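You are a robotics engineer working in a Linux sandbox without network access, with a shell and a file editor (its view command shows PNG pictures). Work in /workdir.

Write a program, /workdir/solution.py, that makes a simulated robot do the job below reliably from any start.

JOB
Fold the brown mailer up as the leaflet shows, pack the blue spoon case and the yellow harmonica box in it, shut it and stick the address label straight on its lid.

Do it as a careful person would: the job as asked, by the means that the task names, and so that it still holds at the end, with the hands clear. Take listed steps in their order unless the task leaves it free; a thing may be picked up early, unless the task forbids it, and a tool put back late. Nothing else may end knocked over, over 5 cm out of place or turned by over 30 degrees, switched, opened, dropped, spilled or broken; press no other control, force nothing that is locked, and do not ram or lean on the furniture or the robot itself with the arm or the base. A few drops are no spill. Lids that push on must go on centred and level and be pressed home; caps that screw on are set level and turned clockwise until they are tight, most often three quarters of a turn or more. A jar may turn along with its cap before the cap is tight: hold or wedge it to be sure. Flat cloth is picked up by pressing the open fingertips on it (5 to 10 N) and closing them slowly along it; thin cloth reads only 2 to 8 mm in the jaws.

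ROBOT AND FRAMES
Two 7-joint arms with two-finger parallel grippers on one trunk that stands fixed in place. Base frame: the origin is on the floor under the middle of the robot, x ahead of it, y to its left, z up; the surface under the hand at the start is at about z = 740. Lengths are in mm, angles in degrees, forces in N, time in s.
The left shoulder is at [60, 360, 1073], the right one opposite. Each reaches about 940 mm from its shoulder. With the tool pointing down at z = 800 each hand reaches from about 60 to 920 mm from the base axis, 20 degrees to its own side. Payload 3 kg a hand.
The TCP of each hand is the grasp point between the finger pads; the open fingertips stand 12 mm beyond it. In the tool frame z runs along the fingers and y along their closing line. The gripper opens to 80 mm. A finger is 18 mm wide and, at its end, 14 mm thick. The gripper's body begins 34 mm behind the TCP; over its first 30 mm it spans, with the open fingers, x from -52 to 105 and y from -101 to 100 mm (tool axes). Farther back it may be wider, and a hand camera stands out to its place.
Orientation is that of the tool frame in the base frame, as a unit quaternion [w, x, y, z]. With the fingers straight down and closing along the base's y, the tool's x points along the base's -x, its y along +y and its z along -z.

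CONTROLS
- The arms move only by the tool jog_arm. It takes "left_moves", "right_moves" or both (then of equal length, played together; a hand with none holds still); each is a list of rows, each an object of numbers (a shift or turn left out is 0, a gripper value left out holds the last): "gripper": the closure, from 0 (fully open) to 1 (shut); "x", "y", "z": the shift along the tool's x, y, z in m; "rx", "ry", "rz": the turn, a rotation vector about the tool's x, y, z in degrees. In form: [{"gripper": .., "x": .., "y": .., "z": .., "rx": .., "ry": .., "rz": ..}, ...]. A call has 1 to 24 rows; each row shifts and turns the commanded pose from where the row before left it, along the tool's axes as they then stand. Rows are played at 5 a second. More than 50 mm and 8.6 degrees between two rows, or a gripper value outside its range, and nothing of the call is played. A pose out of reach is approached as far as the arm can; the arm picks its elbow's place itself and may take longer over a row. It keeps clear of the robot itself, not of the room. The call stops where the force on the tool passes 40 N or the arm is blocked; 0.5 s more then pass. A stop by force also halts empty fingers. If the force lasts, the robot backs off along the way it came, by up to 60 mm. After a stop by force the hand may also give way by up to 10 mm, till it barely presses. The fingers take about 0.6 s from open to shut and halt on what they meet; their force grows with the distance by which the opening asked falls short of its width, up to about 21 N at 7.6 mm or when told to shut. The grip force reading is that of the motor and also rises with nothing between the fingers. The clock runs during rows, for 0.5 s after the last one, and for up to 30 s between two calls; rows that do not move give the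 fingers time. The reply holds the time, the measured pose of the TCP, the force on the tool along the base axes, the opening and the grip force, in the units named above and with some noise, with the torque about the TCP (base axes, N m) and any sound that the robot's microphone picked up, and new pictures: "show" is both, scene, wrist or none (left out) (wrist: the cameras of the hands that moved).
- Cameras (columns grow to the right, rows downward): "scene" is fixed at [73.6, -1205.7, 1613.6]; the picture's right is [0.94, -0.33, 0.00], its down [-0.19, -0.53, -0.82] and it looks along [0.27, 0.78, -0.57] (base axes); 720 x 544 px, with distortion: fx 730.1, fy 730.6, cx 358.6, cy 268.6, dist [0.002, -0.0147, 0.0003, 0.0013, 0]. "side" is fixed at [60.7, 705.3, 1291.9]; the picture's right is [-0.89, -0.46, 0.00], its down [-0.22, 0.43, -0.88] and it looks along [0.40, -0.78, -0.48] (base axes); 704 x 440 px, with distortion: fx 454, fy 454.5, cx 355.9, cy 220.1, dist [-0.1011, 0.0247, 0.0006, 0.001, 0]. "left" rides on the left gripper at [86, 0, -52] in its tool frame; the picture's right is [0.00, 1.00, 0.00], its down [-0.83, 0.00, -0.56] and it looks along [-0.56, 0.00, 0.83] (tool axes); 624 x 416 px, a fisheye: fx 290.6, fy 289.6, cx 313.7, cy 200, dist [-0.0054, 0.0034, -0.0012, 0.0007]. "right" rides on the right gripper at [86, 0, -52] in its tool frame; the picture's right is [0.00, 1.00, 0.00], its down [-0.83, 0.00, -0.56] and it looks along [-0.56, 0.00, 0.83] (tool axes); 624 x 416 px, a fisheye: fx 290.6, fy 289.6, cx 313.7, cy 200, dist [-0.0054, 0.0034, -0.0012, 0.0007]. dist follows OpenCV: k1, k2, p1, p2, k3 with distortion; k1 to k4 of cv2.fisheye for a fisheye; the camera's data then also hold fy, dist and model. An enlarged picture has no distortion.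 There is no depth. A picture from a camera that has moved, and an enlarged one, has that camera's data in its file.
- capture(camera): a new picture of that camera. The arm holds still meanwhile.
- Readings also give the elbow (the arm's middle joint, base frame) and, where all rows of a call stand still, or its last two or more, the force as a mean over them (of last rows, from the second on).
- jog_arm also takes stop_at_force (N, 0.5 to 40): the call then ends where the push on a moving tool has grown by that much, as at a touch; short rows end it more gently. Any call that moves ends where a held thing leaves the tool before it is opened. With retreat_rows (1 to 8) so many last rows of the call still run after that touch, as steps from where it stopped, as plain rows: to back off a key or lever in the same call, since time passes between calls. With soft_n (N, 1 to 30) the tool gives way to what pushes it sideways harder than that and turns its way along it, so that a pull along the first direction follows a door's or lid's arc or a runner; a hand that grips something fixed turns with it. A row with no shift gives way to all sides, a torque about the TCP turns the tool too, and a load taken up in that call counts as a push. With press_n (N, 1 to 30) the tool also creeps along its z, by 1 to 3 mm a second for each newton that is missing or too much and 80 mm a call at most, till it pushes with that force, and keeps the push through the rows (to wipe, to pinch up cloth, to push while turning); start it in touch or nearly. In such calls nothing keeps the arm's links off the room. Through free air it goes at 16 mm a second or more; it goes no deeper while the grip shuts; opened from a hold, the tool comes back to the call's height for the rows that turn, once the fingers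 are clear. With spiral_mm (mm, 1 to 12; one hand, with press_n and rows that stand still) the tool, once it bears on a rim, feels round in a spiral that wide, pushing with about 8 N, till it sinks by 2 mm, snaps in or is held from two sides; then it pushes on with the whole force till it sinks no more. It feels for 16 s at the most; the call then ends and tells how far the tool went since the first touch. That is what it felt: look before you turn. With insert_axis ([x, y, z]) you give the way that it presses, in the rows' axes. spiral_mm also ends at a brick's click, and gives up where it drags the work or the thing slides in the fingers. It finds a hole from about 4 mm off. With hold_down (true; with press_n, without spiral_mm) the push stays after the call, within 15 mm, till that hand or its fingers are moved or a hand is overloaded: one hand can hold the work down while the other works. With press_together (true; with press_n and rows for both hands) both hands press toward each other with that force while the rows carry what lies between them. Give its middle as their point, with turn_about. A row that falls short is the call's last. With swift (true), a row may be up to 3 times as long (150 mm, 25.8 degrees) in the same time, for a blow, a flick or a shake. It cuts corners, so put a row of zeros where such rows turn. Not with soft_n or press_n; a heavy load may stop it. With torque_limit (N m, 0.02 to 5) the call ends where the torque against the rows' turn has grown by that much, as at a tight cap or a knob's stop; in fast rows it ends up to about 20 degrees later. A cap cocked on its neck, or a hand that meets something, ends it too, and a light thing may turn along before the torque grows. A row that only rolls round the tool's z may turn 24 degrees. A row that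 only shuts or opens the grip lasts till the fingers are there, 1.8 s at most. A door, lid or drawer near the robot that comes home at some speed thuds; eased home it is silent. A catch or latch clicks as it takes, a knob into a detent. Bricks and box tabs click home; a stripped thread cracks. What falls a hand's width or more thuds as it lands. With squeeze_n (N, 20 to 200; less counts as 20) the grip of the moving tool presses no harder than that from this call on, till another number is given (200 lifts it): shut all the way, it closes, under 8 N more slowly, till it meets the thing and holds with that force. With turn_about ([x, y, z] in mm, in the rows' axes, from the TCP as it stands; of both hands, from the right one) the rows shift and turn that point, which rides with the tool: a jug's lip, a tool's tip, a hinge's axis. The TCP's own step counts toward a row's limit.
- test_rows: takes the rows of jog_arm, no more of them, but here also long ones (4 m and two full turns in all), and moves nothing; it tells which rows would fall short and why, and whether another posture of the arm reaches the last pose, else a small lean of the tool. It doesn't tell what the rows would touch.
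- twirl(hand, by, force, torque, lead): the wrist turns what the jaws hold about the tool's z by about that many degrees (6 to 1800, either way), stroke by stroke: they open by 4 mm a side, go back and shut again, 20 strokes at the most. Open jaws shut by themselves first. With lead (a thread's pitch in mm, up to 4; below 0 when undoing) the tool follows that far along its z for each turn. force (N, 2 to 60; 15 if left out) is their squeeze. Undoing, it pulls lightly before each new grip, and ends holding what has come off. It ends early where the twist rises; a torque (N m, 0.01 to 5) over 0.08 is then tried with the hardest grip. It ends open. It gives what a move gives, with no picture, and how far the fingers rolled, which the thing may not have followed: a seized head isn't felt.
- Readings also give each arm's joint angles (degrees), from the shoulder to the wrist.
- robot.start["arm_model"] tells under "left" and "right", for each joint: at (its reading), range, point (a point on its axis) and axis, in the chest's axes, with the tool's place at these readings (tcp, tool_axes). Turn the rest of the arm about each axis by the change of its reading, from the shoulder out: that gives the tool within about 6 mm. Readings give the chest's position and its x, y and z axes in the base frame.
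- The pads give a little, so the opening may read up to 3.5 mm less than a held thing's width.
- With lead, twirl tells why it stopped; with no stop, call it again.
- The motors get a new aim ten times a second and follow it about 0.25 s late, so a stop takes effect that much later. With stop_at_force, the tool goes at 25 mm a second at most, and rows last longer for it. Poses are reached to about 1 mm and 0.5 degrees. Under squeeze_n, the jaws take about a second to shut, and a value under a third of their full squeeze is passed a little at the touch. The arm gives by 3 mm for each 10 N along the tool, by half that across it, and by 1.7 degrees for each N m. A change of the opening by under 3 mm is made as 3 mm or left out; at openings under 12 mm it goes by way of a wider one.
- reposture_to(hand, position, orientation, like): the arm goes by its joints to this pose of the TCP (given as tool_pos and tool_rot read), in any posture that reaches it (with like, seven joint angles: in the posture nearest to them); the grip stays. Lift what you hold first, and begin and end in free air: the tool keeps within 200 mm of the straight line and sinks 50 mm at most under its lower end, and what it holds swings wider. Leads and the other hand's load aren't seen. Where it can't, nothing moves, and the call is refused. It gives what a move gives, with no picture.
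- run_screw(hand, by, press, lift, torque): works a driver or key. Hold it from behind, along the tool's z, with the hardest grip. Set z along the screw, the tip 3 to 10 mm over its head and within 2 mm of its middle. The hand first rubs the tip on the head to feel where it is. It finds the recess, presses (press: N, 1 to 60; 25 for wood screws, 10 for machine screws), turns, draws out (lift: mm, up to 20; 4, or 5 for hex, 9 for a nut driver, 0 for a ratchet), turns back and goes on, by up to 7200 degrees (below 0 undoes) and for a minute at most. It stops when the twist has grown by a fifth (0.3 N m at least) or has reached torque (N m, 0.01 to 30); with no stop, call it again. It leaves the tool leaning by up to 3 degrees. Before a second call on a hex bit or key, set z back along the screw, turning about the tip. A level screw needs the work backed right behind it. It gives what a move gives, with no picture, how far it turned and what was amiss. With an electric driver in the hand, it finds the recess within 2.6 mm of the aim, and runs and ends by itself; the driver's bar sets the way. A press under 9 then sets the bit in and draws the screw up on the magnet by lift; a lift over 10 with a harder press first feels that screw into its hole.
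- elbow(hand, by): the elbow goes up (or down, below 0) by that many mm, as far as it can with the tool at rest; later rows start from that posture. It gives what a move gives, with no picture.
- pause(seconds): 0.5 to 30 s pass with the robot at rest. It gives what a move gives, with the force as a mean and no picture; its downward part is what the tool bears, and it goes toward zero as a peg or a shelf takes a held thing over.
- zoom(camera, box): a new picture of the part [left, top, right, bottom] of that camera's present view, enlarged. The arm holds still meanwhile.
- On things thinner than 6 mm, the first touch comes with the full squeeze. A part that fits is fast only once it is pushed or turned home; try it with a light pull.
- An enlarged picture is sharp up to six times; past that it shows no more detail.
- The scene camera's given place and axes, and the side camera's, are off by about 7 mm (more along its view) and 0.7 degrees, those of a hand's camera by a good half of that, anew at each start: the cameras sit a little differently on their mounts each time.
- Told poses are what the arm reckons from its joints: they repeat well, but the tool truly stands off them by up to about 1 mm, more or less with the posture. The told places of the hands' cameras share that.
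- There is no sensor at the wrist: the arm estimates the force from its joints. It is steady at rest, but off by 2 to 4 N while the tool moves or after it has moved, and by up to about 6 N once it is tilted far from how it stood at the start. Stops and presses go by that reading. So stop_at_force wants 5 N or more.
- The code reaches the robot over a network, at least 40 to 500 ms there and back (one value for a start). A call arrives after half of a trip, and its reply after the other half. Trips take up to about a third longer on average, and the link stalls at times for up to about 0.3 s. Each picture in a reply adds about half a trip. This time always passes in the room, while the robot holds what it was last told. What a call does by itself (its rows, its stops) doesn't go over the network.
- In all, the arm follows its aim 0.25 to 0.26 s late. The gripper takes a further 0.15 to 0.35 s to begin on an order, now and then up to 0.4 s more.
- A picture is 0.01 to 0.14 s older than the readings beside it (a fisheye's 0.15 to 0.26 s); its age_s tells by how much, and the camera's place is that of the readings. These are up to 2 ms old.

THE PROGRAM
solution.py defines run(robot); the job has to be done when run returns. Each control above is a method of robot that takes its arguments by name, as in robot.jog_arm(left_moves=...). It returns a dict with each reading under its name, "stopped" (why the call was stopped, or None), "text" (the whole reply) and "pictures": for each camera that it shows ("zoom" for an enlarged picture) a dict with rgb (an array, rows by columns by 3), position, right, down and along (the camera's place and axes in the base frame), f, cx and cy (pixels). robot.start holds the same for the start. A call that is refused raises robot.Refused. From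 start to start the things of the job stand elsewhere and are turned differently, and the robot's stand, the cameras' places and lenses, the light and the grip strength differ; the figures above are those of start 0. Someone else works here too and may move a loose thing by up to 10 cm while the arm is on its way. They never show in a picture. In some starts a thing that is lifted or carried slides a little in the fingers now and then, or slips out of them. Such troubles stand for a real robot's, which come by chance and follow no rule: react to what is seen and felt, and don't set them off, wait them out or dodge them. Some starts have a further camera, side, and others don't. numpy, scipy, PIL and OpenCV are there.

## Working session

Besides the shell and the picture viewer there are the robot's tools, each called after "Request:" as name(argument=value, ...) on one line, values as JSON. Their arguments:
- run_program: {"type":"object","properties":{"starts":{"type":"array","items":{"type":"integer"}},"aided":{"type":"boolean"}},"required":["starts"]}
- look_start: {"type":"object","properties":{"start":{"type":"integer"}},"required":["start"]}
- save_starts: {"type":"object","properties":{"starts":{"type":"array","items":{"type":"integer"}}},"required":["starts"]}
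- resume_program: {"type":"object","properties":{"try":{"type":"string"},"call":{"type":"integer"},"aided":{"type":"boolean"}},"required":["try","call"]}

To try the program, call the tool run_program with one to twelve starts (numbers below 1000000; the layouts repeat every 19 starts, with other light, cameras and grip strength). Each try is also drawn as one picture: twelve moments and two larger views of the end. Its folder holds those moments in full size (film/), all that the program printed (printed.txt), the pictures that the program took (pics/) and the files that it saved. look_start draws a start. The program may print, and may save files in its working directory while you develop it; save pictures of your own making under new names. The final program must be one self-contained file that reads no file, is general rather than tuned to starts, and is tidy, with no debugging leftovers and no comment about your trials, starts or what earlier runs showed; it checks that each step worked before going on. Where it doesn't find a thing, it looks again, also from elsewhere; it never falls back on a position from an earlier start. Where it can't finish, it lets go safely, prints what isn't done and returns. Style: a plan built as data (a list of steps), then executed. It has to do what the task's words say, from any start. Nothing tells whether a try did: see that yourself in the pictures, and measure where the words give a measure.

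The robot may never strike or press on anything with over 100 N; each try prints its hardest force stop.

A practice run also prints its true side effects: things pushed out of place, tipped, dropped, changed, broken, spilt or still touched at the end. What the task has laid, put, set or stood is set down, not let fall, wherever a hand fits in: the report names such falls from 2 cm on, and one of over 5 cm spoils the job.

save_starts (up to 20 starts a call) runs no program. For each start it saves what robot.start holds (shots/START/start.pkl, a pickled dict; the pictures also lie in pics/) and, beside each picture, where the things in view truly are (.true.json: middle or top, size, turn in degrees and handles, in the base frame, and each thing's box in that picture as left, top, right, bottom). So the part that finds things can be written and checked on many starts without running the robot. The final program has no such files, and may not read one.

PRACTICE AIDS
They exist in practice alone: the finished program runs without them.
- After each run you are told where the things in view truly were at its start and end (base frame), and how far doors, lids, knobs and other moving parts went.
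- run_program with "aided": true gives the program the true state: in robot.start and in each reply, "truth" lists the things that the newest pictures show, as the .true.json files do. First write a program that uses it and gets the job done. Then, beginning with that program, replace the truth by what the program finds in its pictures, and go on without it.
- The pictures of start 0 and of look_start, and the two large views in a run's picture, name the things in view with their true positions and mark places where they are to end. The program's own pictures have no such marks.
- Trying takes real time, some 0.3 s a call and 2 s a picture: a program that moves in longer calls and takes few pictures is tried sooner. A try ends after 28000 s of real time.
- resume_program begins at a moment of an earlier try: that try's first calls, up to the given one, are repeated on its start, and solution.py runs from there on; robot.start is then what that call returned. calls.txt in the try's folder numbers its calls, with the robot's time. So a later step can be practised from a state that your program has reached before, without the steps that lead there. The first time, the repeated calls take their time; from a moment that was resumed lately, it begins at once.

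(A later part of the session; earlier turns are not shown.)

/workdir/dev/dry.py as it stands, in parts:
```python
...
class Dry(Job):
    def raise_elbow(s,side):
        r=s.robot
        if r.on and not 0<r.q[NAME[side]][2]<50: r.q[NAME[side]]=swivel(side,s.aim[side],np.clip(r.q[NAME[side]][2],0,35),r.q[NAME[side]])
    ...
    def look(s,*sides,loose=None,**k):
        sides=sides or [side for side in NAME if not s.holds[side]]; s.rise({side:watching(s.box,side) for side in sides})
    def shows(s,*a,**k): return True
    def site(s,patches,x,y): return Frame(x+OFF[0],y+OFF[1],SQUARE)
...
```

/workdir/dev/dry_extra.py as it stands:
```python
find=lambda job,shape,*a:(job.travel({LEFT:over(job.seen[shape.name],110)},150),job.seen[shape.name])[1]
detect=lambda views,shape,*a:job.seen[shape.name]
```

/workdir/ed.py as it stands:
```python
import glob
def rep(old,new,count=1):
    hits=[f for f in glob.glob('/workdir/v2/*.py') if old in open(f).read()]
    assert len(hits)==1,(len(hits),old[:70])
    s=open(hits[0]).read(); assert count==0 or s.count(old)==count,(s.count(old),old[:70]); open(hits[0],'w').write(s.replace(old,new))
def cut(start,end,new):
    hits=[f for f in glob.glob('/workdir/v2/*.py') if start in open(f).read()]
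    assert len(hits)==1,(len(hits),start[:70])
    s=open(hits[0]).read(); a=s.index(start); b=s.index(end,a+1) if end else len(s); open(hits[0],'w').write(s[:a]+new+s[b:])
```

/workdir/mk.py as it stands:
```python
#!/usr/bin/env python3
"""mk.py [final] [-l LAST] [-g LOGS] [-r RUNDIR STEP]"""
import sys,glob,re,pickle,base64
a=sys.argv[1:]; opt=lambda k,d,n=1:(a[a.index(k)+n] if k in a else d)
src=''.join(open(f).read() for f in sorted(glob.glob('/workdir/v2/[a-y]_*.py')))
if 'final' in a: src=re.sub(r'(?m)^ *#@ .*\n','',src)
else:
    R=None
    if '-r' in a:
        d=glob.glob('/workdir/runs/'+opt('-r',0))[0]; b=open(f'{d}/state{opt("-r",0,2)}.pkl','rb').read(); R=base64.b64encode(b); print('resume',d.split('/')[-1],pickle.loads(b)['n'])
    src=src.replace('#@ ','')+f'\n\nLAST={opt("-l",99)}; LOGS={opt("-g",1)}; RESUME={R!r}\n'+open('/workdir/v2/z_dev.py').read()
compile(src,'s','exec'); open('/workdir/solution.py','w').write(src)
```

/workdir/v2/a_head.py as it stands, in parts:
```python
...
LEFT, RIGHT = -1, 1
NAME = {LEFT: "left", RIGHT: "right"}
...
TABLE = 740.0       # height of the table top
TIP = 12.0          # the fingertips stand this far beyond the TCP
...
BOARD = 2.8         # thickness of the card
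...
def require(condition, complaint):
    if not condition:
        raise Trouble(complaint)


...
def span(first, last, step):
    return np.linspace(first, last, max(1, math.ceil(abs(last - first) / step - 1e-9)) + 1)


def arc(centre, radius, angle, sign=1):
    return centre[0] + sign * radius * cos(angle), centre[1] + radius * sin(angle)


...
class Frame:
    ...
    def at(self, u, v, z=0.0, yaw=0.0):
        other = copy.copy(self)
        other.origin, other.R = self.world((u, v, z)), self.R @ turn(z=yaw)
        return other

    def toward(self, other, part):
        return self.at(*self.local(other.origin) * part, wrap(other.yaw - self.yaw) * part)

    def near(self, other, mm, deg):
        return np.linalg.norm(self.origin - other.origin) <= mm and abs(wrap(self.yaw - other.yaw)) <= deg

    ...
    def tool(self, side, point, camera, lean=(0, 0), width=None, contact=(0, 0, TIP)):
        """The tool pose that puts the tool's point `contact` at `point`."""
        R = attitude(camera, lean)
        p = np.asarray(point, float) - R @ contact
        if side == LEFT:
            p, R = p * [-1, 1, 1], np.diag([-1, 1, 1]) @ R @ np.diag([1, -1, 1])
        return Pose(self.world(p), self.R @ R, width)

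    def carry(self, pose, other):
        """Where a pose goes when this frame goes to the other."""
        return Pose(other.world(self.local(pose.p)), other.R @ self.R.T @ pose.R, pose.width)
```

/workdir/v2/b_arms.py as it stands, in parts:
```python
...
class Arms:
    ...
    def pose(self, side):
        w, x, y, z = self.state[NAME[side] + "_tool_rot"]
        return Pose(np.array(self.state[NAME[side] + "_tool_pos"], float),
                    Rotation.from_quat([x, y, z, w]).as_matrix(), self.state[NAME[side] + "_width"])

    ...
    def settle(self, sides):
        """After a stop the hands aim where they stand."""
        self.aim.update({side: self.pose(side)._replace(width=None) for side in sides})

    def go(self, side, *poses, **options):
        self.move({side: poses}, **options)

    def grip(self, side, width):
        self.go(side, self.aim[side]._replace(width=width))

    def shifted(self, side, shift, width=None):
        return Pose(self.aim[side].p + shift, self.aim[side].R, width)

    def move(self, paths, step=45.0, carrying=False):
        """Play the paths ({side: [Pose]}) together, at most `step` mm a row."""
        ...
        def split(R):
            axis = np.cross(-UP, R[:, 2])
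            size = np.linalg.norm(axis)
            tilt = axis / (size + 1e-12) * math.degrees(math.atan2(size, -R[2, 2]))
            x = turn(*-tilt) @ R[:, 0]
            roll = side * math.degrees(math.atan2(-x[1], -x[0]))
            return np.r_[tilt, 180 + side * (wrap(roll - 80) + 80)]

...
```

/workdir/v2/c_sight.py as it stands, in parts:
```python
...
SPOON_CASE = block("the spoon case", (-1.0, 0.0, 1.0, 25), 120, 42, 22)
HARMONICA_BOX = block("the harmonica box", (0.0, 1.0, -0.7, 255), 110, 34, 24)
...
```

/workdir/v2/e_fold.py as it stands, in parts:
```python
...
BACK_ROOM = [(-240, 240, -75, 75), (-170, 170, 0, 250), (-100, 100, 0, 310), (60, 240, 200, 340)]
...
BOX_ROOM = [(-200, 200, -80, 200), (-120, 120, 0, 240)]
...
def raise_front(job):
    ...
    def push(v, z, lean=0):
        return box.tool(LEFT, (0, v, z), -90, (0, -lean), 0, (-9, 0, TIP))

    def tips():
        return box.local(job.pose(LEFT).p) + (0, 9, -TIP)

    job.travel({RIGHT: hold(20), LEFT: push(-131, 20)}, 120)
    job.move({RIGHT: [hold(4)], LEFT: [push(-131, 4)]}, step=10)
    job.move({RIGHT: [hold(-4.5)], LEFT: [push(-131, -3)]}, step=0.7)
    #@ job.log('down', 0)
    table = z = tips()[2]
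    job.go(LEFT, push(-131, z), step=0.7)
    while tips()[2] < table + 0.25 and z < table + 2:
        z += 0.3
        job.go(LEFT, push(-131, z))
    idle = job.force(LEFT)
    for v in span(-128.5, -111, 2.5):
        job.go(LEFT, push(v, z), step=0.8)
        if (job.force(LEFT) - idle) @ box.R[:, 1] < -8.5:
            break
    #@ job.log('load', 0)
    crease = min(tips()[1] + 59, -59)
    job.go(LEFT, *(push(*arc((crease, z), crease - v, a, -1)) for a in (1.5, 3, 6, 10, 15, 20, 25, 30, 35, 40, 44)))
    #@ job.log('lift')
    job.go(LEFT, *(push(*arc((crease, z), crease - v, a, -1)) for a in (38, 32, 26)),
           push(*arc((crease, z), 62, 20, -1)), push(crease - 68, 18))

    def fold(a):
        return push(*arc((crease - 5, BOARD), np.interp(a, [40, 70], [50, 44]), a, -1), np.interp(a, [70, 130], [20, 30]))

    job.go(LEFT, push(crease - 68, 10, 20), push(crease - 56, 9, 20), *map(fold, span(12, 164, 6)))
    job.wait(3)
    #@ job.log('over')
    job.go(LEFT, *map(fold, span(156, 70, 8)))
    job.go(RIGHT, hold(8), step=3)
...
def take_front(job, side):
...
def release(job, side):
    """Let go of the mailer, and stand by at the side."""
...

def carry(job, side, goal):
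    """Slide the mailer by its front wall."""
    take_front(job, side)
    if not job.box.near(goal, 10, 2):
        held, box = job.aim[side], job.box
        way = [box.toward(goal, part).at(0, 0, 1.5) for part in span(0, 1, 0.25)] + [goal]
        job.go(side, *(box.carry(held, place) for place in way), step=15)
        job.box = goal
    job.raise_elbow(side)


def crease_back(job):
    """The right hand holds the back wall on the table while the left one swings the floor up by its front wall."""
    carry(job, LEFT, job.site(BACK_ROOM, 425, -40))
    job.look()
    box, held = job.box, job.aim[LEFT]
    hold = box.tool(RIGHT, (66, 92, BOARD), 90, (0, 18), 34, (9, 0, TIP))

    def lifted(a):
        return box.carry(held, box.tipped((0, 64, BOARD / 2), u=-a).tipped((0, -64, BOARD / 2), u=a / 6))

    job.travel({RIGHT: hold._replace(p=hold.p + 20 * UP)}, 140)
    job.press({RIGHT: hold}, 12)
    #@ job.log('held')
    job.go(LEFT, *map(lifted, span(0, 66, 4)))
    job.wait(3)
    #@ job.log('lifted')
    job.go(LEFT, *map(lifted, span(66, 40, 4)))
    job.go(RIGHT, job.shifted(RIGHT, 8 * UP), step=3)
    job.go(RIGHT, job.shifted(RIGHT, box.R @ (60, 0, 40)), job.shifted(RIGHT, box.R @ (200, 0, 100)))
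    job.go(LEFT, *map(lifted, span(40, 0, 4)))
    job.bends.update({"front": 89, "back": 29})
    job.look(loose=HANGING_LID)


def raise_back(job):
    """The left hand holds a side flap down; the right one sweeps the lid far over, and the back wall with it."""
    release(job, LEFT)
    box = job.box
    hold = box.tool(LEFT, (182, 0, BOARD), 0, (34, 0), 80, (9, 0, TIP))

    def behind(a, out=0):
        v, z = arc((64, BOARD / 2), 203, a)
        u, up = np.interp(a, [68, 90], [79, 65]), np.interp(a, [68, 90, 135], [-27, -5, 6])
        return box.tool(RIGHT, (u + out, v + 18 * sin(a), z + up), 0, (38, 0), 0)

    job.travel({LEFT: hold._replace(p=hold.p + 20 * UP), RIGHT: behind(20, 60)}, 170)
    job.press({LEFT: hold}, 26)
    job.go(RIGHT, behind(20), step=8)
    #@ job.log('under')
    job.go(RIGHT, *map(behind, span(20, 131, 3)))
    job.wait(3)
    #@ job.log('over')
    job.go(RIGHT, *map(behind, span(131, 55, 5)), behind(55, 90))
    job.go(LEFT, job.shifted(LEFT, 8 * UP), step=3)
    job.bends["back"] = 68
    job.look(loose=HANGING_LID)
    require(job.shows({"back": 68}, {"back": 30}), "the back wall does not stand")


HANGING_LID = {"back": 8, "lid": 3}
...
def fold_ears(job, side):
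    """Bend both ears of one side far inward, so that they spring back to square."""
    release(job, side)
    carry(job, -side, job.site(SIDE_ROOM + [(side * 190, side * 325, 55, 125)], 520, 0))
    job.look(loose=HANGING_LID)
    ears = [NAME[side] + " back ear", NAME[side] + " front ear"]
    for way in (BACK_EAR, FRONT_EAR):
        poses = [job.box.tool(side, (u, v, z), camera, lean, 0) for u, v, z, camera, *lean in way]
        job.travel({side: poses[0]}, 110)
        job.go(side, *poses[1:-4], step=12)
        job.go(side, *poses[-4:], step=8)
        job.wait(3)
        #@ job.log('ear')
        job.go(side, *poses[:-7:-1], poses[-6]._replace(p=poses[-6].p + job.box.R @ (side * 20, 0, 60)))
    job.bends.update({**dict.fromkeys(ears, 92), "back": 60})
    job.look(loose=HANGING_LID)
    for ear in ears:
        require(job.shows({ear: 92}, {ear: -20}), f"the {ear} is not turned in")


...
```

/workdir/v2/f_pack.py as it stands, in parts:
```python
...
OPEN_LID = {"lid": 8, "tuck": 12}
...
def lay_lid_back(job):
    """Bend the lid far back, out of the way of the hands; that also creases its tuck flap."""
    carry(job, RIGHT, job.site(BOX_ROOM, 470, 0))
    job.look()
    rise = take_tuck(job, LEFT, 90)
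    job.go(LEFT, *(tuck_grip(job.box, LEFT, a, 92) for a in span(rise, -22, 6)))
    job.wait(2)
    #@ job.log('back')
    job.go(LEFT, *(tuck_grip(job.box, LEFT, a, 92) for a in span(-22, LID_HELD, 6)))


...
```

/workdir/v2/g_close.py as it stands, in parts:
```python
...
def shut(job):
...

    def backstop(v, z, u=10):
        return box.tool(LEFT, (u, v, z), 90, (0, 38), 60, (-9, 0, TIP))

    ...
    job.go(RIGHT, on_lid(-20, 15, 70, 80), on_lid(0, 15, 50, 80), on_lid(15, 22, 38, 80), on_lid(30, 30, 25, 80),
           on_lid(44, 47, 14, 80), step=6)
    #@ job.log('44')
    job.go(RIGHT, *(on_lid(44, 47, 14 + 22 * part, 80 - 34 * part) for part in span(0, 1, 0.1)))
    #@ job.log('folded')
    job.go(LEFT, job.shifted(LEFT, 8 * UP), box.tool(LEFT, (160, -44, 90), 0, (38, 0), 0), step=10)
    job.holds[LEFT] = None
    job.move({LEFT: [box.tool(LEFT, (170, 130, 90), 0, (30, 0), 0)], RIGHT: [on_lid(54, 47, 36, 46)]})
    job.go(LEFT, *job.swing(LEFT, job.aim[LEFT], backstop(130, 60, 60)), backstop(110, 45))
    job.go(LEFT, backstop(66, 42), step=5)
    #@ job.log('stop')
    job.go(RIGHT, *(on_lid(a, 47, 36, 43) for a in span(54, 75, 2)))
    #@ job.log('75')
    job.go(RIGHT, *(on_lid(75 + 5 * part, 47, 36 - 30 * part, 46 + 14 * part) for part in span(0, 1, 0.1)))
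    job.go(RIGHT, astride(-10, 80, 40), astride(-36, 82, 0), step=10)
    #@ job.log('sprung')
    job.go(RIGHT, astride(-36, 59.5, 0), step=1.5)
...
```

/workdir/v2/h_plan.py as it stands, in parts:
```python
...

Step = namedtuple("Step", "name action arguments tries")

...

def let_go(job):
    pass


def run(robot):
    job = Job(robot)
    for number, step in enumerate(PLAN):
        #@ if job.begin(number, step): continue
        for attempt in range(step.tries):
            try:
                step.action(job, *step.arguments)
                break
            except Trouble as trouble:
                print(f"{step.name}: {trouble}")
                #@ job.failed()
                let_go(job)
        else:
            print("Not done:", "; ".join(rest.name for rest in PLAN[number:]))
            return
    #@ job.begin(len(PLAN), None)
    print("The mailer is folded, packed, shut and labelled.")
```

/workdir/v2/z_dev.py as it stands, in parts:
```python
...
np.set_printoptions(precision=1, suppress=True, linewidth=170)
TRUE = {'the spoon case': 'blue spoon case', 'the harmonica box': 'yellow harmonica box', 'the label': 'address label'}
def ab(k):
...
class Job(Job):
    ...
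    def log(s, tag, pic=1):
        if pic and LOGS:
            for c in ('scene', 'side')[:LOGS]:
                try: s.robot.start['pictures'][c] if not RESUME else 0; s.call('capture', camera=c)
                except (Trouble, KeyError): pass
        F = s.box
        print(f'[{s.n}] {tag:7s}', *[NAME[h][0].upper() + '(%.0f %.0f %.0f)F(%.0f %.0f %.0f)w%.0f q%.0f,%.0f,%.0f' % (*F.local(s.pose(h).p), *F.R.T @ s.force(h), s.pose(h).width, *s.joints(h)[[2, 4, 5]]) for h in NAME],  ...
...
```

```bash
cd /workdir; cat > /tmp/e.py <<'EOF'
exec(open('/workdir/ed.py').read())
rep('''    def backstop(v, z, u=10):
        return box.tool(LEFT, (u, v, z), 90, (0, 38), 60, (-9, 0, TIP))''','''    def backstop(v, z, u=30):
        return box.tool(LEFT, (u, v, z), 90, (0, 38), 80, (-9, 0, TIP))''')
rep('backstop(130, 60, 60)','backstop(130, 60, 70)')
rep('job.move({RIGHT: [hold(-4.5)], LEFT: [push(-131, -3)]}, step=0.7)','job.move({RIGHT: [hold(-7)], LEFT: [push(-131, -3)]}, step=0.9)')
rep('''    #@ job.log('lift')
''','''    #@ job.log('lift')
    _, v, height = tips()
    crease = np.clip(v + math.sqrt(max(59 ** 2 - (height - z) ** 2, 0)) - 2, -64, -48)
''')
rep('return push(*arc((crease - 5, BOARD)','return push(*arc((crease - 4, BOARD)')
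cut('def carry(job, side, goal):','def crease_back','''def carry(job, side, goal, loose=None):
    """Slide the mailer by its front wall, and keep hold of it."""
    if job.holds[side] == "front" and job.box.near(goal, 10, 2):
        return
    take_front(job, side)
    if not job.box.near(goal, 10, 2):
        held, box = job.aim[side], job.box
        way = [box.toward(goal, part).at(0, 0, 1.5) for part in span(0, 1, 0.25)] + [goal]
        job.go(side, *(box.carry(held, place) for place in way), step=15)
        job.box = goal
    job.raise_elbow(side)
    job.look(loose=loose)


''')
rep('''    carry(job, LEFT, job.site(BACK_ROOM, 425, -40))
    job.look()
''','''    carry(job, LEFT, job.site(BACK_ROOM, 425, -40))
''')
rep('''    job.bends.update({"front": 89, "back": 29})
    job.look(loose=HANGING_LID)
''','''    job.bends.update({"front": 89, "back": 29})
    job.look(loose=HANGING_LID)
    require(job.shows({"back": 28}, {"back": 0}), "the back wall has not bent")
''')
rep('''    release(job, LEFT)
    box = job.box
    hold = box.tool(LEFT, (182''','''    carry(job, LEFT, job.site(BACK_ROOM, 425, -40), HANGING_LID)
    release(job, LEFT)
    box = job.box
    hold = box.tool(LEFT, (182''')
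rep(''', 520, 0))
    job.look(loose=HANGING_LID)
''',''', 520, 0), HANGING_LID)
''')
rep('''    carry(job, RIGHT, job.site(BOX_ROOM, 470, 0))
    job.look()
''','''    carry(job, RIGHT, job.site(BOX_ROOM, 470, 0))
''')
cut('def let_go(job):','def run(robot)','''def let_go(job):
    """Open what is shut on the mailer, and draw both hands back the way their fingers point."""
    job.settle(NAME)
    for side in NAME:
        try:
            if job.holds[side] != "rim":
                job.grip(side, min(job.pose(side).width + 20, 80))
            job.holds[side] = None
            if job.pose(side).p[2] < TABLE + 220:
                job.go(side, job.shifted(side, -70 * job.aim[side].R[:, 2]), step=10)
        except Trouble as trouble:
            print(f"the {NAME[side]} hand could not draw back: {trouble}")


''')
rep('''            try:
                step.action(job, *step.arguments)
''','''            try:
                if attempt and job.box:
                    job.look(loose=step.loose)
                step.action(job, *step.arguments)
''')
cut('Step = namedtuple','def let_go','''# A step that fails is tried again, after a fresh look at the mailer and at the creases named in `loose`.
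Step = namedtuple("Step", "name action arguments loose tries", defaults=((), None, 3))

PLAN = [
    Step("survey the table", survey),
    Step("lay the blank square", lay_square),
    Step("raise the front wall", raise_front, (), {"front": 30}),
    Step("crease the back wall", crease_back, (), HANGING_LID),
    Step("raise the back wall", raise_back, (), HANGING_LID),
    Step("turn in the right ears", fold_ears, (RIGHT,), HANGING_LID),
    Step("turn in the left ears", fold_ears, (LEFT,), HANGING_LID),
    Step("fold the right side", fold_first_side, (), HANGING_LID),
    Step("fold the left side", fold_second_side),
    Step("lay the lid back", lay_lid_back),
    Step("fold the right wing", fold_wing, (RIGHT,), OPEN_LID),
    Step("fold the left wing", fold_wing, (LEFT,), OPEN_LID),
    Step("pack the spoon case", pack, (SPOON_CASE, 9), OPEN_LID),
    Step("push it to the back", push_back, (SPOON_CASE, 41), OPEN_LID),
    Step("pack the harmonica box", pack, (HARMONICA_BOX, -17), OPEN_LID),
    Step("shut the lid", shut, (), OPEN_LID, 1),
    Step("stick the label on", stick_label, (), None, 1),
]


''')
s=open('/workdir/v2/z_dev.py').read()
s=s.replace("TRUE = {","""import builtins
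def print(*a):
    with open('log.txt', 'a') as f: builtins.print(*a, file=f)
    t = str(a[0])
    if not t.startswith(('[', '==', '  ')): builtins.print(t[:110])
TRUE = {""")
open('/workdir/v2/z_dev.py','w').write(s)
EOF
python3 /tmp/e.py; python3 dev/dry.py 15 15 4 | cut -c1-150;  ./mk.py -g 1
cat > dev/lg.py <<'EOF'
"""lg.py RUN FIRSTSTEP [LASTSTEP]: the log of these steps"""
import sys,glob,re
a=int(sys.argv[2]); b=int(sys.argv[3]) if len(sys.argv)>3 else a
for d in sorted(glob.glob('/workdir/runs/'+sys.argv[1])):
    print('#',d.split('/')[-1]); n=-1
    for l in open(d+'/log.txt'):
        m=re.match(r'== (\d+)',l)
        if m: n=int(m.group(1))
        if a<=n<=b: print(re.sub(' +',' ',l.rstrip())[:165])
EOF
```

```text
15 shut job.go(LEFT, backstop(66, 42), step=5) | 9 fore1 l74 [19, 3, 79] [7, 4, 26]
15 shut job.go(RIGHT, *(on_lid(a, 47, 36, 43) for a in spa | 8 fore1 l74 [20, 2, 79] [-2, 10, 26]
15 shut job.go(RIGHT, *(on_lid(75 + 5 * part, 47, 36 - 30  | 31 fore6 l61 [15, 6, 79] [8, 9, 25]
15 shut job.go(RIGHT, astride(-10, 80, 40), astride(-36, 8 | 32 fore1 l74 [20, 2, 79] [6, 5, 22]
```

Request:
run_program(starts=[38,39,40,41], aided=true)

```text
start 38: the program ran to its end; ended at 330 s after 218 calls; force stops 4, the hardest at 40 N; side effects: none; picture: runs/084_start38/film.png
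truly, at the start (base frame, mm): brown mailer middle [456.0, -198.0, 741.0], turned -41.0 degrees; blue spoon case middle [379.0, 305.0, 756.0], turned -179.0 degrees; brown mailer inside top [458.0, -195.0, 743.0], turned -41.0 degrees; yellow harmonica box middle [376.0, 217.0, 757.0], turned 174.0 degrees; address label middle [411.0, -522.0, 815.0], turned -59.0 degrees; label feeder middle [442.0, -503.0, 777.0], turned -59.0 degrees; brown mailer right front ear middle [492.0, -352.0, 741.0], turned to -0.0 degrees (shut 90.0, open 0.0); brown mailer right inner wall middle [605.0, -328.0, 741.0], turned to 0.0 degrees (shut 90.0, open 0.0); brown mailer right wall top middle [581.0, -307.0, 741.0], turned to 0.0 degrees (shut 90.0, open 0.0); brown mailer right outer wall middle [556.0, -285.0, 741.0], turned to 0.0 degrees (shut 90.0, open 0.0); brown mailer left lid wing middle [493.0, 18.0, 741.0], turned to 0.0 degrees (shut 90.0, open 0.0); brown mailer left back ear middle [420.0, -44.0, 741.0], turned to 0.0 degrees (shut 90.0, open 0.0); brown mailer front wall middle [394.0, -268.0, 741.0], turned to 0.0 degrees (shut 90.0, open 0.0); brown mailer right back ear middle [613.0, -213.0, 741.0], turned to 0.0 degrees (shut 90.0, open 0.0); brown mailer left inner wall middle [307.0, -67.0, 741.0], turned to 0.0 degrees (shut 90.0, open 0.0); brown mailer left wall top middle [331.0, -88.0, 741.0], turned to 0.0 degrees (shut 90.0, open 0.0)
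truly, at the end (base frame, mm): brown mailer middle [424.0, -76.0, 741.0], turned -90.0 degrees; blue spoon case middle [379.0, 305.0, 756.0], turned -179.0 degrees; brown mailer inside top [428.0, -76.0, 743.0], turned -90.0 degrees; yellow harmonica box middle [377.0, 217.0, 757.0], turned 175.0 degrees; address label middle [411.0, -522.0, 815.0], turned -59.0 degrees; brown mailer left inner wall middle [426.0, 122.0, 742.0], turned to 0.0 degrees (shut 90.0, open 0.0); brown mailer left wall top middle [425.0, 89.0, 742.0], turned to 0.0 degrees (shut 90.0, open 0.0); brown mailer right lid wing middle [597.0, -192.0, 797.0], turned to 0.5 degrees (shut 90.0, open 0.0); brown mailer left outer wall middle [425.0, 57.0, 742.0], turned to 0.2 degrees (shut 90.0, open 0.0); brown mailer left front ear middle [344.0, 47.0, 769.0], turned to -35.4 degrees (shut 90.0, open 0.0); brown mailer left back ear middle [514.0, 51.0, 754.0], turned to 0.2 degrees (shut 90.0, open 0.0); sold tray middle [378.0, 261.0, 745.0], turned 178.0 degrees; brown mailer tuck flap middle [676.0, -78.0, 835.0], turned to -0.0 degrees (shut 90.0, open 0.0); brown mailer right back ear middle [512.0, -206.0, 754.0], turned to 0.5 degrees (shut 90.0, open 0.0); brown mailer left lid wing middle [599.0, 36.0, 797.0], turned to 0.2 degrees (shut 90.0, open 0.0); brown mailer lid middle [597.0, -78.0, 796.0], turned to -0.2 degrees (shut 90.0, open 0.0)
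truly, parts that move: brown mailer right front ear turns from 90 (shut) to 0 (open) degrees: -0 at the start, -69.4 to -0 on the way, -35.5 at the end; brown mailer right inner wall turns from 90 (shut) to 0 (open) degrees: 0 at the start, 0 to 0 on the way, 0 at the end; brown mailer right wall top turns from 90 (shut) to 0 (open) degrees: 0 at the start, 0 to 0.1 on the way, 0 at the end; brown mailer right outer wall turns from 90 (shut) to 0 (open) degrees: 0 at the start, 0 to 1 on the way, 0.6 at the end; brown mailer left lid wing turns from 90 (shut) to 0 (open) degrees: 0 at the start, 0 to 0.2 on the way, 0.2 at the end; brown mailer left back ear turns from 90 (shut) to 0 (open) degrees: 0 at the start, 0 to 0.2 on the way, 0.2 at the end; brown mailer front wall turns from 90 (shut) to 0 (open) degrees: 0 at the start, 0 to 158.3 on the way, 89 at the end; brown mailer right back ear turns from 90 (shut) to 0 (open) degrees: 0 at the start, 0 to 0.6 on the way, 0.5 at the end
raise the front wall: the front wall does not stand
raise the front wall: stopped in row 4 (right hand): the force on the tool passed its limit at 40 N (the readi
raise the back wall: stopped in row 10 (left hand): the force on the tool passed its limit at 40 N (the readin
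raise the back wall: stopped in row 10 (left hand): the force on the tool passed its limit at 40 N (the readin
raise the back wall: stopped in row 10 (left hand): the force on the tool passed its limit at 40 N (the readin
Not done:

start 39: the program ran to its end; ended at 179 s after 123 calls; force stops 3, the hardest at 40 N; side effects: none; picture: runs/084_start39/film.png
truly, at the start (base frame, mm): brown mailer middle [467.0, -89.0, 741.0], turned -38.0 degrees; blue spoon case middle [525.0, 376.0, 756.0], turned 158.0 degrees; brown mailer inside top [470.0, -86.0, 743.0], turned -38.0 degrees; yellow harmonica box middle [489.0, 296.0, 757.0], turned 151.0 degrees; address label middle [418.0, -453.0, 815.0], turned -110.0 degrees; brown mailer right front ear middle [513.0, -241.0, 741.0], turned to -0.0 degrees (shut 90.0, open 0.0); brown mailer right wall top middle [599.0, -191.0, 741.0], turned to 0.0 degrees (shut 90.0, open 0.0); brown mailer right inner wall middle [624.0, -211.0, 741.0], turned to 0.0 degrees (shut 90.0, open 0.0); brown mailer right outer wall middle [573.0, -171.0, 741.0], turned to 0.0 degrees (shut 90.0, open 0.0); brown mailer tuck flap middle [635.0, 127.0, 741.0], turned to -0.0 degrees (shut 90.0, open 0.0); brown mailer left lid wing middle [492.0, 128.0, 741.0], turned to 0.0 degrees (shut 90.0, open 0.0); brown mailer lid middle [581.0, 57.0, 741.0], turned to 0.0 degrees (shut 90.0, open 0.0); label feeder middle [451.0, -464.0, 777.0], turned -110.0 degrees; sold tray middle [507.0, 336.0, 745.0], turned 155.0 degrees; brown mailer front wall middle [410.0, -163.0, 741.0], turned to 0.0 degrees (shut 90.0, open 0.0); brown mailer right back ear middle [626.0, -95.0, 741.0], turned to 0.0 degrees (shut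 90.0, open 0.0)
truly, at the end (base frame, mm): brown mailer middle [455.0, -39.0, 741.0], turned -89.0 degrees; blue spoon case middle [525.0, 376.0, 756.0], turned 158.0 degrees; brown mailer inside top [459.0, -39.0, 743.0], turned -89.0 degrees; yellow harmonica box middle [489.0, 296.0, 757.0], turned 151.0 degrees; address label middle [418.0, -453.0, 815.0], turned -110.0 degrees; brown mailer back wall middle [549.0, -38.0, 741.0], turned to -0.0 degrees (shut 90.0, open 0.0); brown mailer front wall middle [364.0, -40.0, 752.0], turned to 21.8 degrees (shut 90.0, open 0.0); brown mailer lid middle [641.0, -37.0, 742.0], turned to 0.0 degrees (shut 90.0, open 0.0); brown mailer right back ear middle [549.0, -167.0, 742.0], turned to 0.3 degrees (shut 90.0, open 0.0); brown mailer left back ear middle [546.0, 90.0, 742.0], turned to 0.2 degrees (shut 90.0, open 0.0); brown mailer right outer wall middle [457.0, -172.0, 742.0], turned to 0.1 degrees (shut 90.0, open 0.0); brown mailer left outer wall middle [454.0, 94.0, 742.0], turned to 0.1 degrees (shut 90.0, open 0.0); brown mailer right front ear middle [366.0, -169.0, 752.0], turned to 0.1 degrees (shut 90.0, open 0.0); brown mailer left front ear middle [363.0, 88.0, 752.0], turned to 0.0 degrees (shut 90.0, open 0.0); brown mailer right lid wing middle [644.0, -151.0, 742.0], turned to 0.2 degrees (shut 90.0, open 0.0); brown mailer left lid wing middle [641.0, 77.0, 742.0], turned to 0.2 degrees (shut 90.0, open 0.0)
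truly, parts that move: brown mailer right front ear turns from 90 (shut) to 0 (open) degrees: -0 at the start, -0 to 0.1 on the way, 0.1 at the end; brown mailer right wall top turns from 90 (shut) to 0 (open) degrees: 0 at the start, -0.1 to 0.1 on the way, -0.1 at the end; brown mailer right inner wall turns from 90 (shut) to 0 (open) degrees: 0 at the start, 0 to 0 on the way, 0 at the end; brown mailer right outer wall turns from 90 (shut) to 0 (open) degrees: 0 at the start, 0 to 0.2 on the way, 0.1 at the end; brown mailer tuck flap turns from 90 (shut) to 0 (open) degrees: -0 at the start, -0 to -0 on the way, -0 at the end; brown mailer left lid wing turns from 90 (shut) to 0 (open) degrees: 0 at the start, 0 to 0.2 on the way, 0.2 at the end; brown mailer lid turns from 90 (shut) to 0 (open) degrees: 0 at the start, -0.1 to 0.1 on the way, 0 at the end; brown mailer front wall turns from 90 (shut) to 0 (open) degrees: 0 at the start, 0 to 49.8 on the way, 21.8 at the end
raise the front wall: stopped in row 2 (right hand): the force on the tool passed its limit at 40 N (the readi
raise the front wall: stopped in row 4 (right hand): the force on the tool passed its limit at 40 N (the readi
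raise the front wall: stopped in row 3 (left hand): the force on the tool passed its limit at 40 N (the readin
Not done:

start 40: the program ran to its end; ended at 1015 s after 521 calls; force stops 5, the hardest at 47 N; side effects: none; picture: runs/084_start40/film.png
truly, at the start (base frame, mm): brown mailer middle [379.0, -101.0, 741.0], turned -88.0 degrees; blue spoon case middle [537.0, 272.0, 756.0], turned 67.0 degrees; brown mailer inside top [383.0, -101.0, 743.0], turned -88.0 degrees; yellow harmonica box middle [458.0, 311.0, 757.0], turned 60.0 degrees; address label middle [393.0, -478.0, 815.0], turned -58.0 degrees; label feeder middle [423.0, -459.0, 777.0], turned -58.0 degrees; brown mailer right lid wing middle [570.0, -208.0, 741.0], turned to 0.0 degrees (shut 90.0, open 0.0); brown mailer right back ear middle [476.0, -226.0, 741.0], turned to 0.0 degrees (shut 90.0, open 0.0); brown mailer right inner wall middle [386.0, -299.0, 741.0], turned to 0.0 degrees (shut 90.0, open 0.0); brown mailer right wall top middle [385.0, -267.0, 741.0], turned to 0.0 degrees (shut 90.0, open 0.0); brown mailer right outer wall middle [384.0, -234.0, 741.0], turned to 0.0 degrees (shut 90.0, open 0.0); sold tray middle [497.0, 292.0, 745.0], turned 64.0 degrees; brown mailer lid middle [564.0, -94.0, 741.0], turned to 0.0 degrees (shut 90.0, open 0.0); brown mailer tuck flap middle [653.0, -91.0, 741.0], turned to -0.0 degrees (shut 90.0, open 0.0); brown mailer back wall middle [473.0, -98.0, 741.0], turned to -0.0 degrees (shut 90.0, open 0.0); brown mailer left back ear middle [467.0, 31.0, 741.0], turned to 0.0 degrees (shut 90.0, open 0.0)
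truly, at the end (base frame, mm): brown mailer middle [431.0, -20.0, 741.0], turned -102.0 degrees; blue spoon case middle [469.0, -27.0, 754.0], turned 78.0 degrees; brown mailer inside top [435.0, -21.0, 743.0], turned -102.0 degrees; yellow harmonica box middle [412.0, -16.0, 755.0], turned 77.0 degrees; address label middle [393.0, -478.0, 815.0], turned -58.0 degrees; brown mailer tuck flap middle [455.0, -25.0, 931.0], turned to 68.6 degrees (shut 90.0, open 0.0); brown mailer left wall top middle [459.0, 115.0, 792.0], turned to 47.1 degrees (shut 90.0, open 0.0); brown mailer left inner wall middle [453.0, 86.0, 800.0], turned to 71.4 degrees (shut 90.0, open 0.0); brown mailer lid middle [487.0, -32.0, 863.0], turned to 7.5 degrees (shut 90.0, open 0.0); brown mailer left lid wing middle [484.0, 61.0, 861.0], turned to 94.2 degrees (shut 90.0, open 0.0); brown mailer left front ear middle [416.0, 85.0, 770.0], turned to 89.6 degrees (shut 90.0, open 0.0); brown mailer left outer wall middle [456.0, 98.0, 765.0], turned to 53.0 degrees (shut 90.0, open 0.0); brown mailer right lid wing middle [447.0, -117.0, 861.0], turned to 91.5 degrees (shut 90.0, open 0.0); brown mailer left back ear middle [486.0, 69.0, 770.0], turned to 91.6 degrees (shut 90.0, open 0.0); brown mailer front wall middle [368.0, -7.0, 771.0], turned to 88.9 degrees (shut 90.0, open 0.0); brown mailer right wall top middle [411.0, -119.0, 801.0], turned to 88.4 degrees (shut 90.0, open 0.0)
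truly, parts that move: brown mailer right lid wing turns from 90 (shut) to 0 (open) degrees: 0 at the start, -1.6 to 157.8 on the way, 91.5 at the end; brown mailer right back ear turns from 90 (shut) to 0 (open) degrees: 0 at the start, 0 to 155.3 on the way, 89.5 at the end; brown mailer right inner wall turns from 90 (shut) to 0 (open) degrees: 0 at the start, 0 to 109.3 on the way, 90.9 at the end; brown mailer right wall top turns from 90 (shut) to 0 (open) degrees: 0 at the start, 0 to 99.4 on the way, 88.4 at the end; brown mailer right outer wall turns from 90 (shut) to 0 (open) degrees: 0 at the start, 0 to 90.4 on the way, 89.5 at the end; brown mailer lid turns from 90 (shut) to 0 (open) degrees: 0 at the start, -107.9 to 24.4 on the way, 7.5 at the end; brown mailer tuck flap turns from 90 (shut) to 0 (open) degrees: -0 at the start, -0.5 to 115.9 on the way, 68.6 at the end; brown mailer back wall turns from 90 (shut) to 0 (open) degrees: -0 at the start, -0 to 112.8 on the way, 89.3 at the end
lay the blank square: stopped in row 4 (right hand): the force on the tool passed its limit at 40 N (the readi
raise the front wall: stopped in row 4 (right hand): the force on the tool passed its limit at 40 N (the readi
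raise the front wall: stopped in row 2 (right hand): the force on the tool passed its limit at 40 N (the readi
raise the back wall: stopped in row 12 (left hand): the force on the tool passed its limit at 41 N (the readin
raise the back wall: the back wall does not stand
shut the lid: stopped in row 11 (right hand): the force on the tool passed its limit at 47 N (the readings are
Not done:

start 41: the program ran to its end; ended at 179 s after 113 calls; force stops 3, the hardest at 40 N; side effects: none; picture: runs/084_start41/film.png
truly, at the start (base frame, mm): brown mailer middle [431.0, 33.0, 741.0], turned -118.0 degrees; blue spoon case middle [530.0, 390.0, 756.0], turned 94.0 degrees; brown mailer inside top [434.0, 31.0, 743.0], turned -118.0 degrees; yellow harmonica box middle [442.0, 389.0, 757.0], turned 87.0 degrees; address label middle [354.0, -428.0, 815.0], turned -58.0 degrees; brown mailer right lid wing middle [543.0, -155.0, 741.0], turned to 0.0 degrees (shut 90.0, open 0.0); brown mailer right back ear middle [452.0, -124.0, 741.0], turned to 0.0 degrees (shut 90.0, open 0.0); brown mailer lid middle [595.0, -54.0, 741.0], turned to 0.0 degrees (shut 90.0, open 0.0); brown mailer left inner wall middle [523.0, 208.0, 741.0], turned to 0.0 degrees (shut 90.0, open 0.0); brown mailer back wall middle [513.0, -11.0, 741.0], turned to -0.0 degrees (shut 90.0, open 0.0); brown mailer left wall top middle [508.0, 179.0, 741.0], turned to 0.0 degrees (shut 90.0, open 0.0); sold tray middle [486.0, 389.0, 745.0], turned 91.0 degrees; brown mailer tuck flap middle [673.0, -95.0, 741.0], turned to -0.0 degrees (shut 90.0, open 0.0); brown mailer left front ear middle [409.0, 189.0, 741.0], turned to -0.0 degrees (shut 90.0, open 0.0);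 brown mailer left outer wall middle [493.0, 150.0, 741.0], turned to 0.0 degrees (shut 90.0, open 0.0); brown mailer right outer wall middle [369.0, -85.0, 741.0], turned to 0.0 degrees (shut 90.0, open 0.0)
truly, at the end (base frame, mm): brown mailer middle [445.0, -39.0, 741.0], turned -91.0 degrees; blue spoon case middle [530.0, 390.0, 756.0], turned 94.0 degrees; brown mailer inside top [449.0, -39.0, 743.0], turned -91.0 degrees; yellow harmonica box middle [442.0, 389.0, 757.0], turned 87.0 degrees; address label middle [354.0, -428.0, 815.0], turned -58.0 degrees; brown mailer back wall middle [539.0, -41.0, 741.0], turned to -0.0 degrees (shut 90.0, open 0.0); brown mailer front wall middle [354.0, -37.0, 752.0], turned to 20.9 degrees (shut 90.0, open 0.0); brown mailer lid middle [631.0, -43.0, 742.0], turned to 0.0 degrees (shut 90.0, open 0.0); brown mailer left back ear middle [541.0, 87.0, 742.0], turned to 0.3 degrees (shut 90.0, open 0.0); brown mailer right back ear middle [535.0, -169.0, 742.0], turned to 0.2 degrees (shut 90.0, open 0.0); brown mailer left outer wall middle [448.0, 94.0, 742.0], turned to 0.1 degrees (shut 90.0, open 0.0); brown mailer right outer wall middle [442.0, -172.0, 742.0], turned to 0.0 degrees (shut 90.0, open 0.0); brown mailer right front ear middle [352.0, -165.0, 752.0], turned to 0.0 degrees (shut 90.0, open 0.0); brown mailer left front ear middle [358.0, 92.0, 752.0], turned to 0.0 degrees (shut 90.0, open 0.0); brown mailer left lid wing middle [635.0, 71.0, 742.0], turned to 0.1 degrees (shut 90.0, open 0.0); brown mailer right lid wing middle [630.0, -157.0, 742.0], turned to 0.2 degrees (shut 90.0, open 0.0)
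truly, parts that move: brown mailer right lid wing turns from 90 (shut) to 0 (open) degrees: 0 at the start, 0 to 0.2 on the way, 0.2 at the end; brown mailer right back ear turns from 90 (shut) to 0 (open) degrees: 0 at the start, 0 to 0.2 on the way, 0.2 at the end; brown mailer lid turns from 90 (shut) to 0 (open) degrees: 0 at the start, 0 to 0 on the way, 0 at the end; brown mailer left inner wall turns from 90 (shut) to 0 (open) degrees: 0 at the start, 0 to 0 on the way, -0 at the end; brown mailer back wall turns from 90 (shut) to 0 (open) degrees: -0 at the start, -0 to 1.9 on the way, -0 at the end; brown mailer left wall top turns from 90 (shut) to 0 (open) degrees: 0 at the start, 0 to 0.1 on the way, 0.1 at the end; brown mailer tuck flap turns from 90 (shut) to 0 (open) degrees: -0 at the start, -0 to -0 on the way, -0 at the end; brown mailer left front ear turns from 90 (shut) to 0 (open) degrees: -0 at the start, -0 to -0 on the way, 0 at the end
raise the front wall: stopped in row 2 (right hand): the force on the tool passed its limit at 40 N (the readi
raise the front wall: stopped in row 2 (right hand): the force on the tool passed its limit at 40 N (the readi
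raise the front wall: stopped in row 3 (right hand): the force on the tool passed its limit at 40 N (the readi
Not done:
```

```bash
cd /workdir; python3 dev/lg.py 084_start39 2 | head -14;  python3 dev/lg.py 084_start40 1 2 | head -24; python3 dev/lg.py 084_start38 4 | head -8; grep -h TEXT runs/084*/log.txt | cut -c1-20 | wc -l
```

```text
# 084_start39
== 2 raise the front wall (call 54, 73 s)
[57] down L(2 -140 12)F(-1 0 7)w0 q24,-43,17 R(1 33 18)F(3 -5 28)w60 q16,10,70 box(0 1 1|0|0)
[65] load L(1 -126 14)F(-1 -8 3)w0 q24,-42,18 R(-0 37 18)F(-0 4 22)w60 q15,10,70 box(-1 5 1|0|0)
[67] lift L(1 -112 52)F(-3 -10 1)w0 q31,-35,22 R(-1 38 18)F(-1 5 21)w60 q15,10,70 box(-1 6 1|0|0) fron=40
 TEXT[68] stopped in row 2 (right hand): the force on the tool passed its limit at 40 N (the readings are from after the stop); the commanded pose is now the measure
raise the front wall: stopped in row 2 (right hand): the force on the tool passed its limit at 40 N (the readings are from after the stop); the commanded pose is now
 at ['raise_front:697', 'go:180', 'move:205']
[69] FAILED L(1 -110 49)F(0 -0 2)w0 q30,-35,22 R(-0 39 18)F(-2 1 3)w60 q15,10,70 box(-1 10 1|0|0) fron=15
[78] look sup 0.93 moved(-1 9|0.3) fron~16 | box(-0 0 1|-0|0)
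[81] down L(-1 -141 13)F(-3 1 9)w0 q23,-42,17 R(-1 32 18)F(3 -5 24)w60 q15,10,71 box(-0 0 1|-0|0)
 TEXT[92] stopped in row 4 (right hand): the force on the tool passed its limit at 40 N (the readings are from after the stop); the commanded pose is now the measure
raise the front wall: stopped in row 4 (right hand): the force on the tool passed its limit at 40 N (the readings are from after the stop); the commanded pose is now
 at ['raise_front:688', 'go:180', 'move:205']
# 084_start40
== 1 lay the blank square (call 15, 23 s)
 site [424. -40.] blocked 0
[21] look sup 0.81 moved(-0 -0|-0.1) | box(1 -0 1|0|0)
 TEXT[26] stopped in row 4 (right hand): the force on the tool passed its limit at 40 N (the readings are from after the stop); the commanded pose is now the measure
lay the blank square: stopped in row 4 (right hand): the force on the tool passed its limit at 40 N (the readings are from after the stop); the commanded pose is now
 at ['lay_square:660', 'drag:649', 'move:205']
[27] FAILED L(-120 56 17)F(1 -0 -2)w0 q22,-4,3 R(112 51 17)F(2 -1 -1)w0 q16,59,8 box(-4 4 2|-1|0)
[37] look sup 0.82 moved(-5 4|-0.3) | box(0 -1 1|1|0)
 site [424. -40.] blocked 0
[43] look sup 0.81 moved(-0 0|-0.0) | box(1 -1 1|1|0)
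[56] look sup 0.98 moved(5 -3|0.7) | box(0 0 2|0|0)
== 2 raise the front wall (call 56, 90 s)
[59] down L(1 -139 12)F(-2 -1 8)w0 q21,-39,16 R(-1 32 18)F(3 -9 22)w60 q15,11,69 box(0 0 1|0|0)
 TEXT[68] stopped in row 4 (right hand): the force on the tool passed its limit at 40 N (the readings are from after the stop); the commanded pose is now the measure
raise the front wall: stopped in row 4 (right hand): the force on the tool passed its limit at 40 N (the readings are from after the stop); the commanded pose is now
 at ['raise_front:688', 'go:180', 'move:205']
[69] FAILED L(1 -130 14)F(2 -0 -0)w0 q21,-39,17 R(-1 34 18)F(-1 -3 -1)w60 q15,11,69 box(1 2 1|0|0)
[78] look sup 0.98 moved(-0 2|-0.1) | box(1 -0 1|0|0)
[81] down L(0 -141 12)F(-2 0 8)w0 q20,-37,16 R(-1 32 18)F(7 -6 17)w60 q15,10,69 box(1 -0 1|0|0)
[91] load L(-0 -129 14)F(0 -8 0)w0 q20,-36,17 R(-1 34 18)F(4 -2 15)w60 q15,10,69 box(-0 2 1|0|0)
[93] lift L(-0 -114 51)F(-1 -8 -0)w0 q26,-30,22 R(-1 36 18)F(4 3 13)w60 q15,10,69 box(-0 3 1|0|0) fron=39
 TEXT[94] stopped in row 2 (right hand): the force on the tool passed its limit at 40 N (the readings are from after the stop); the commanded pose is now the measure
raise the front wall: stopped in row 2 (right hand): the force on the tool passed its limit at 40 N (the readings are from after the stop); the commanded pose is now
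# 084_start38
== 4 raise the back wall (call 161, 255 s)
 site [424. -76.] blocked 0
 TEXT[165] stopped in row 10 (left hand): the force on the tool passed its limit at 40 N (the readings are from after the stop); the commanded pose is now the measur
raise the back wall: stopped in row 10 (left hand): the force on the tool passed its limit at 40 N (the readings are from after the stop); the commanded pose is now 
 at ['raise_back:796', 'travel:253', 'move:205']
[166] FAILED L(-181 -1 41)F(-0 -1 3)w80 q49,81,8 R(147 261 55)F(1 2 0)w0 q12,48,42 box(1 0 2|0|0)
[177] look sup 0.76 moved(1 -0|0.1) | box(0 0 2|0|0)
17
```

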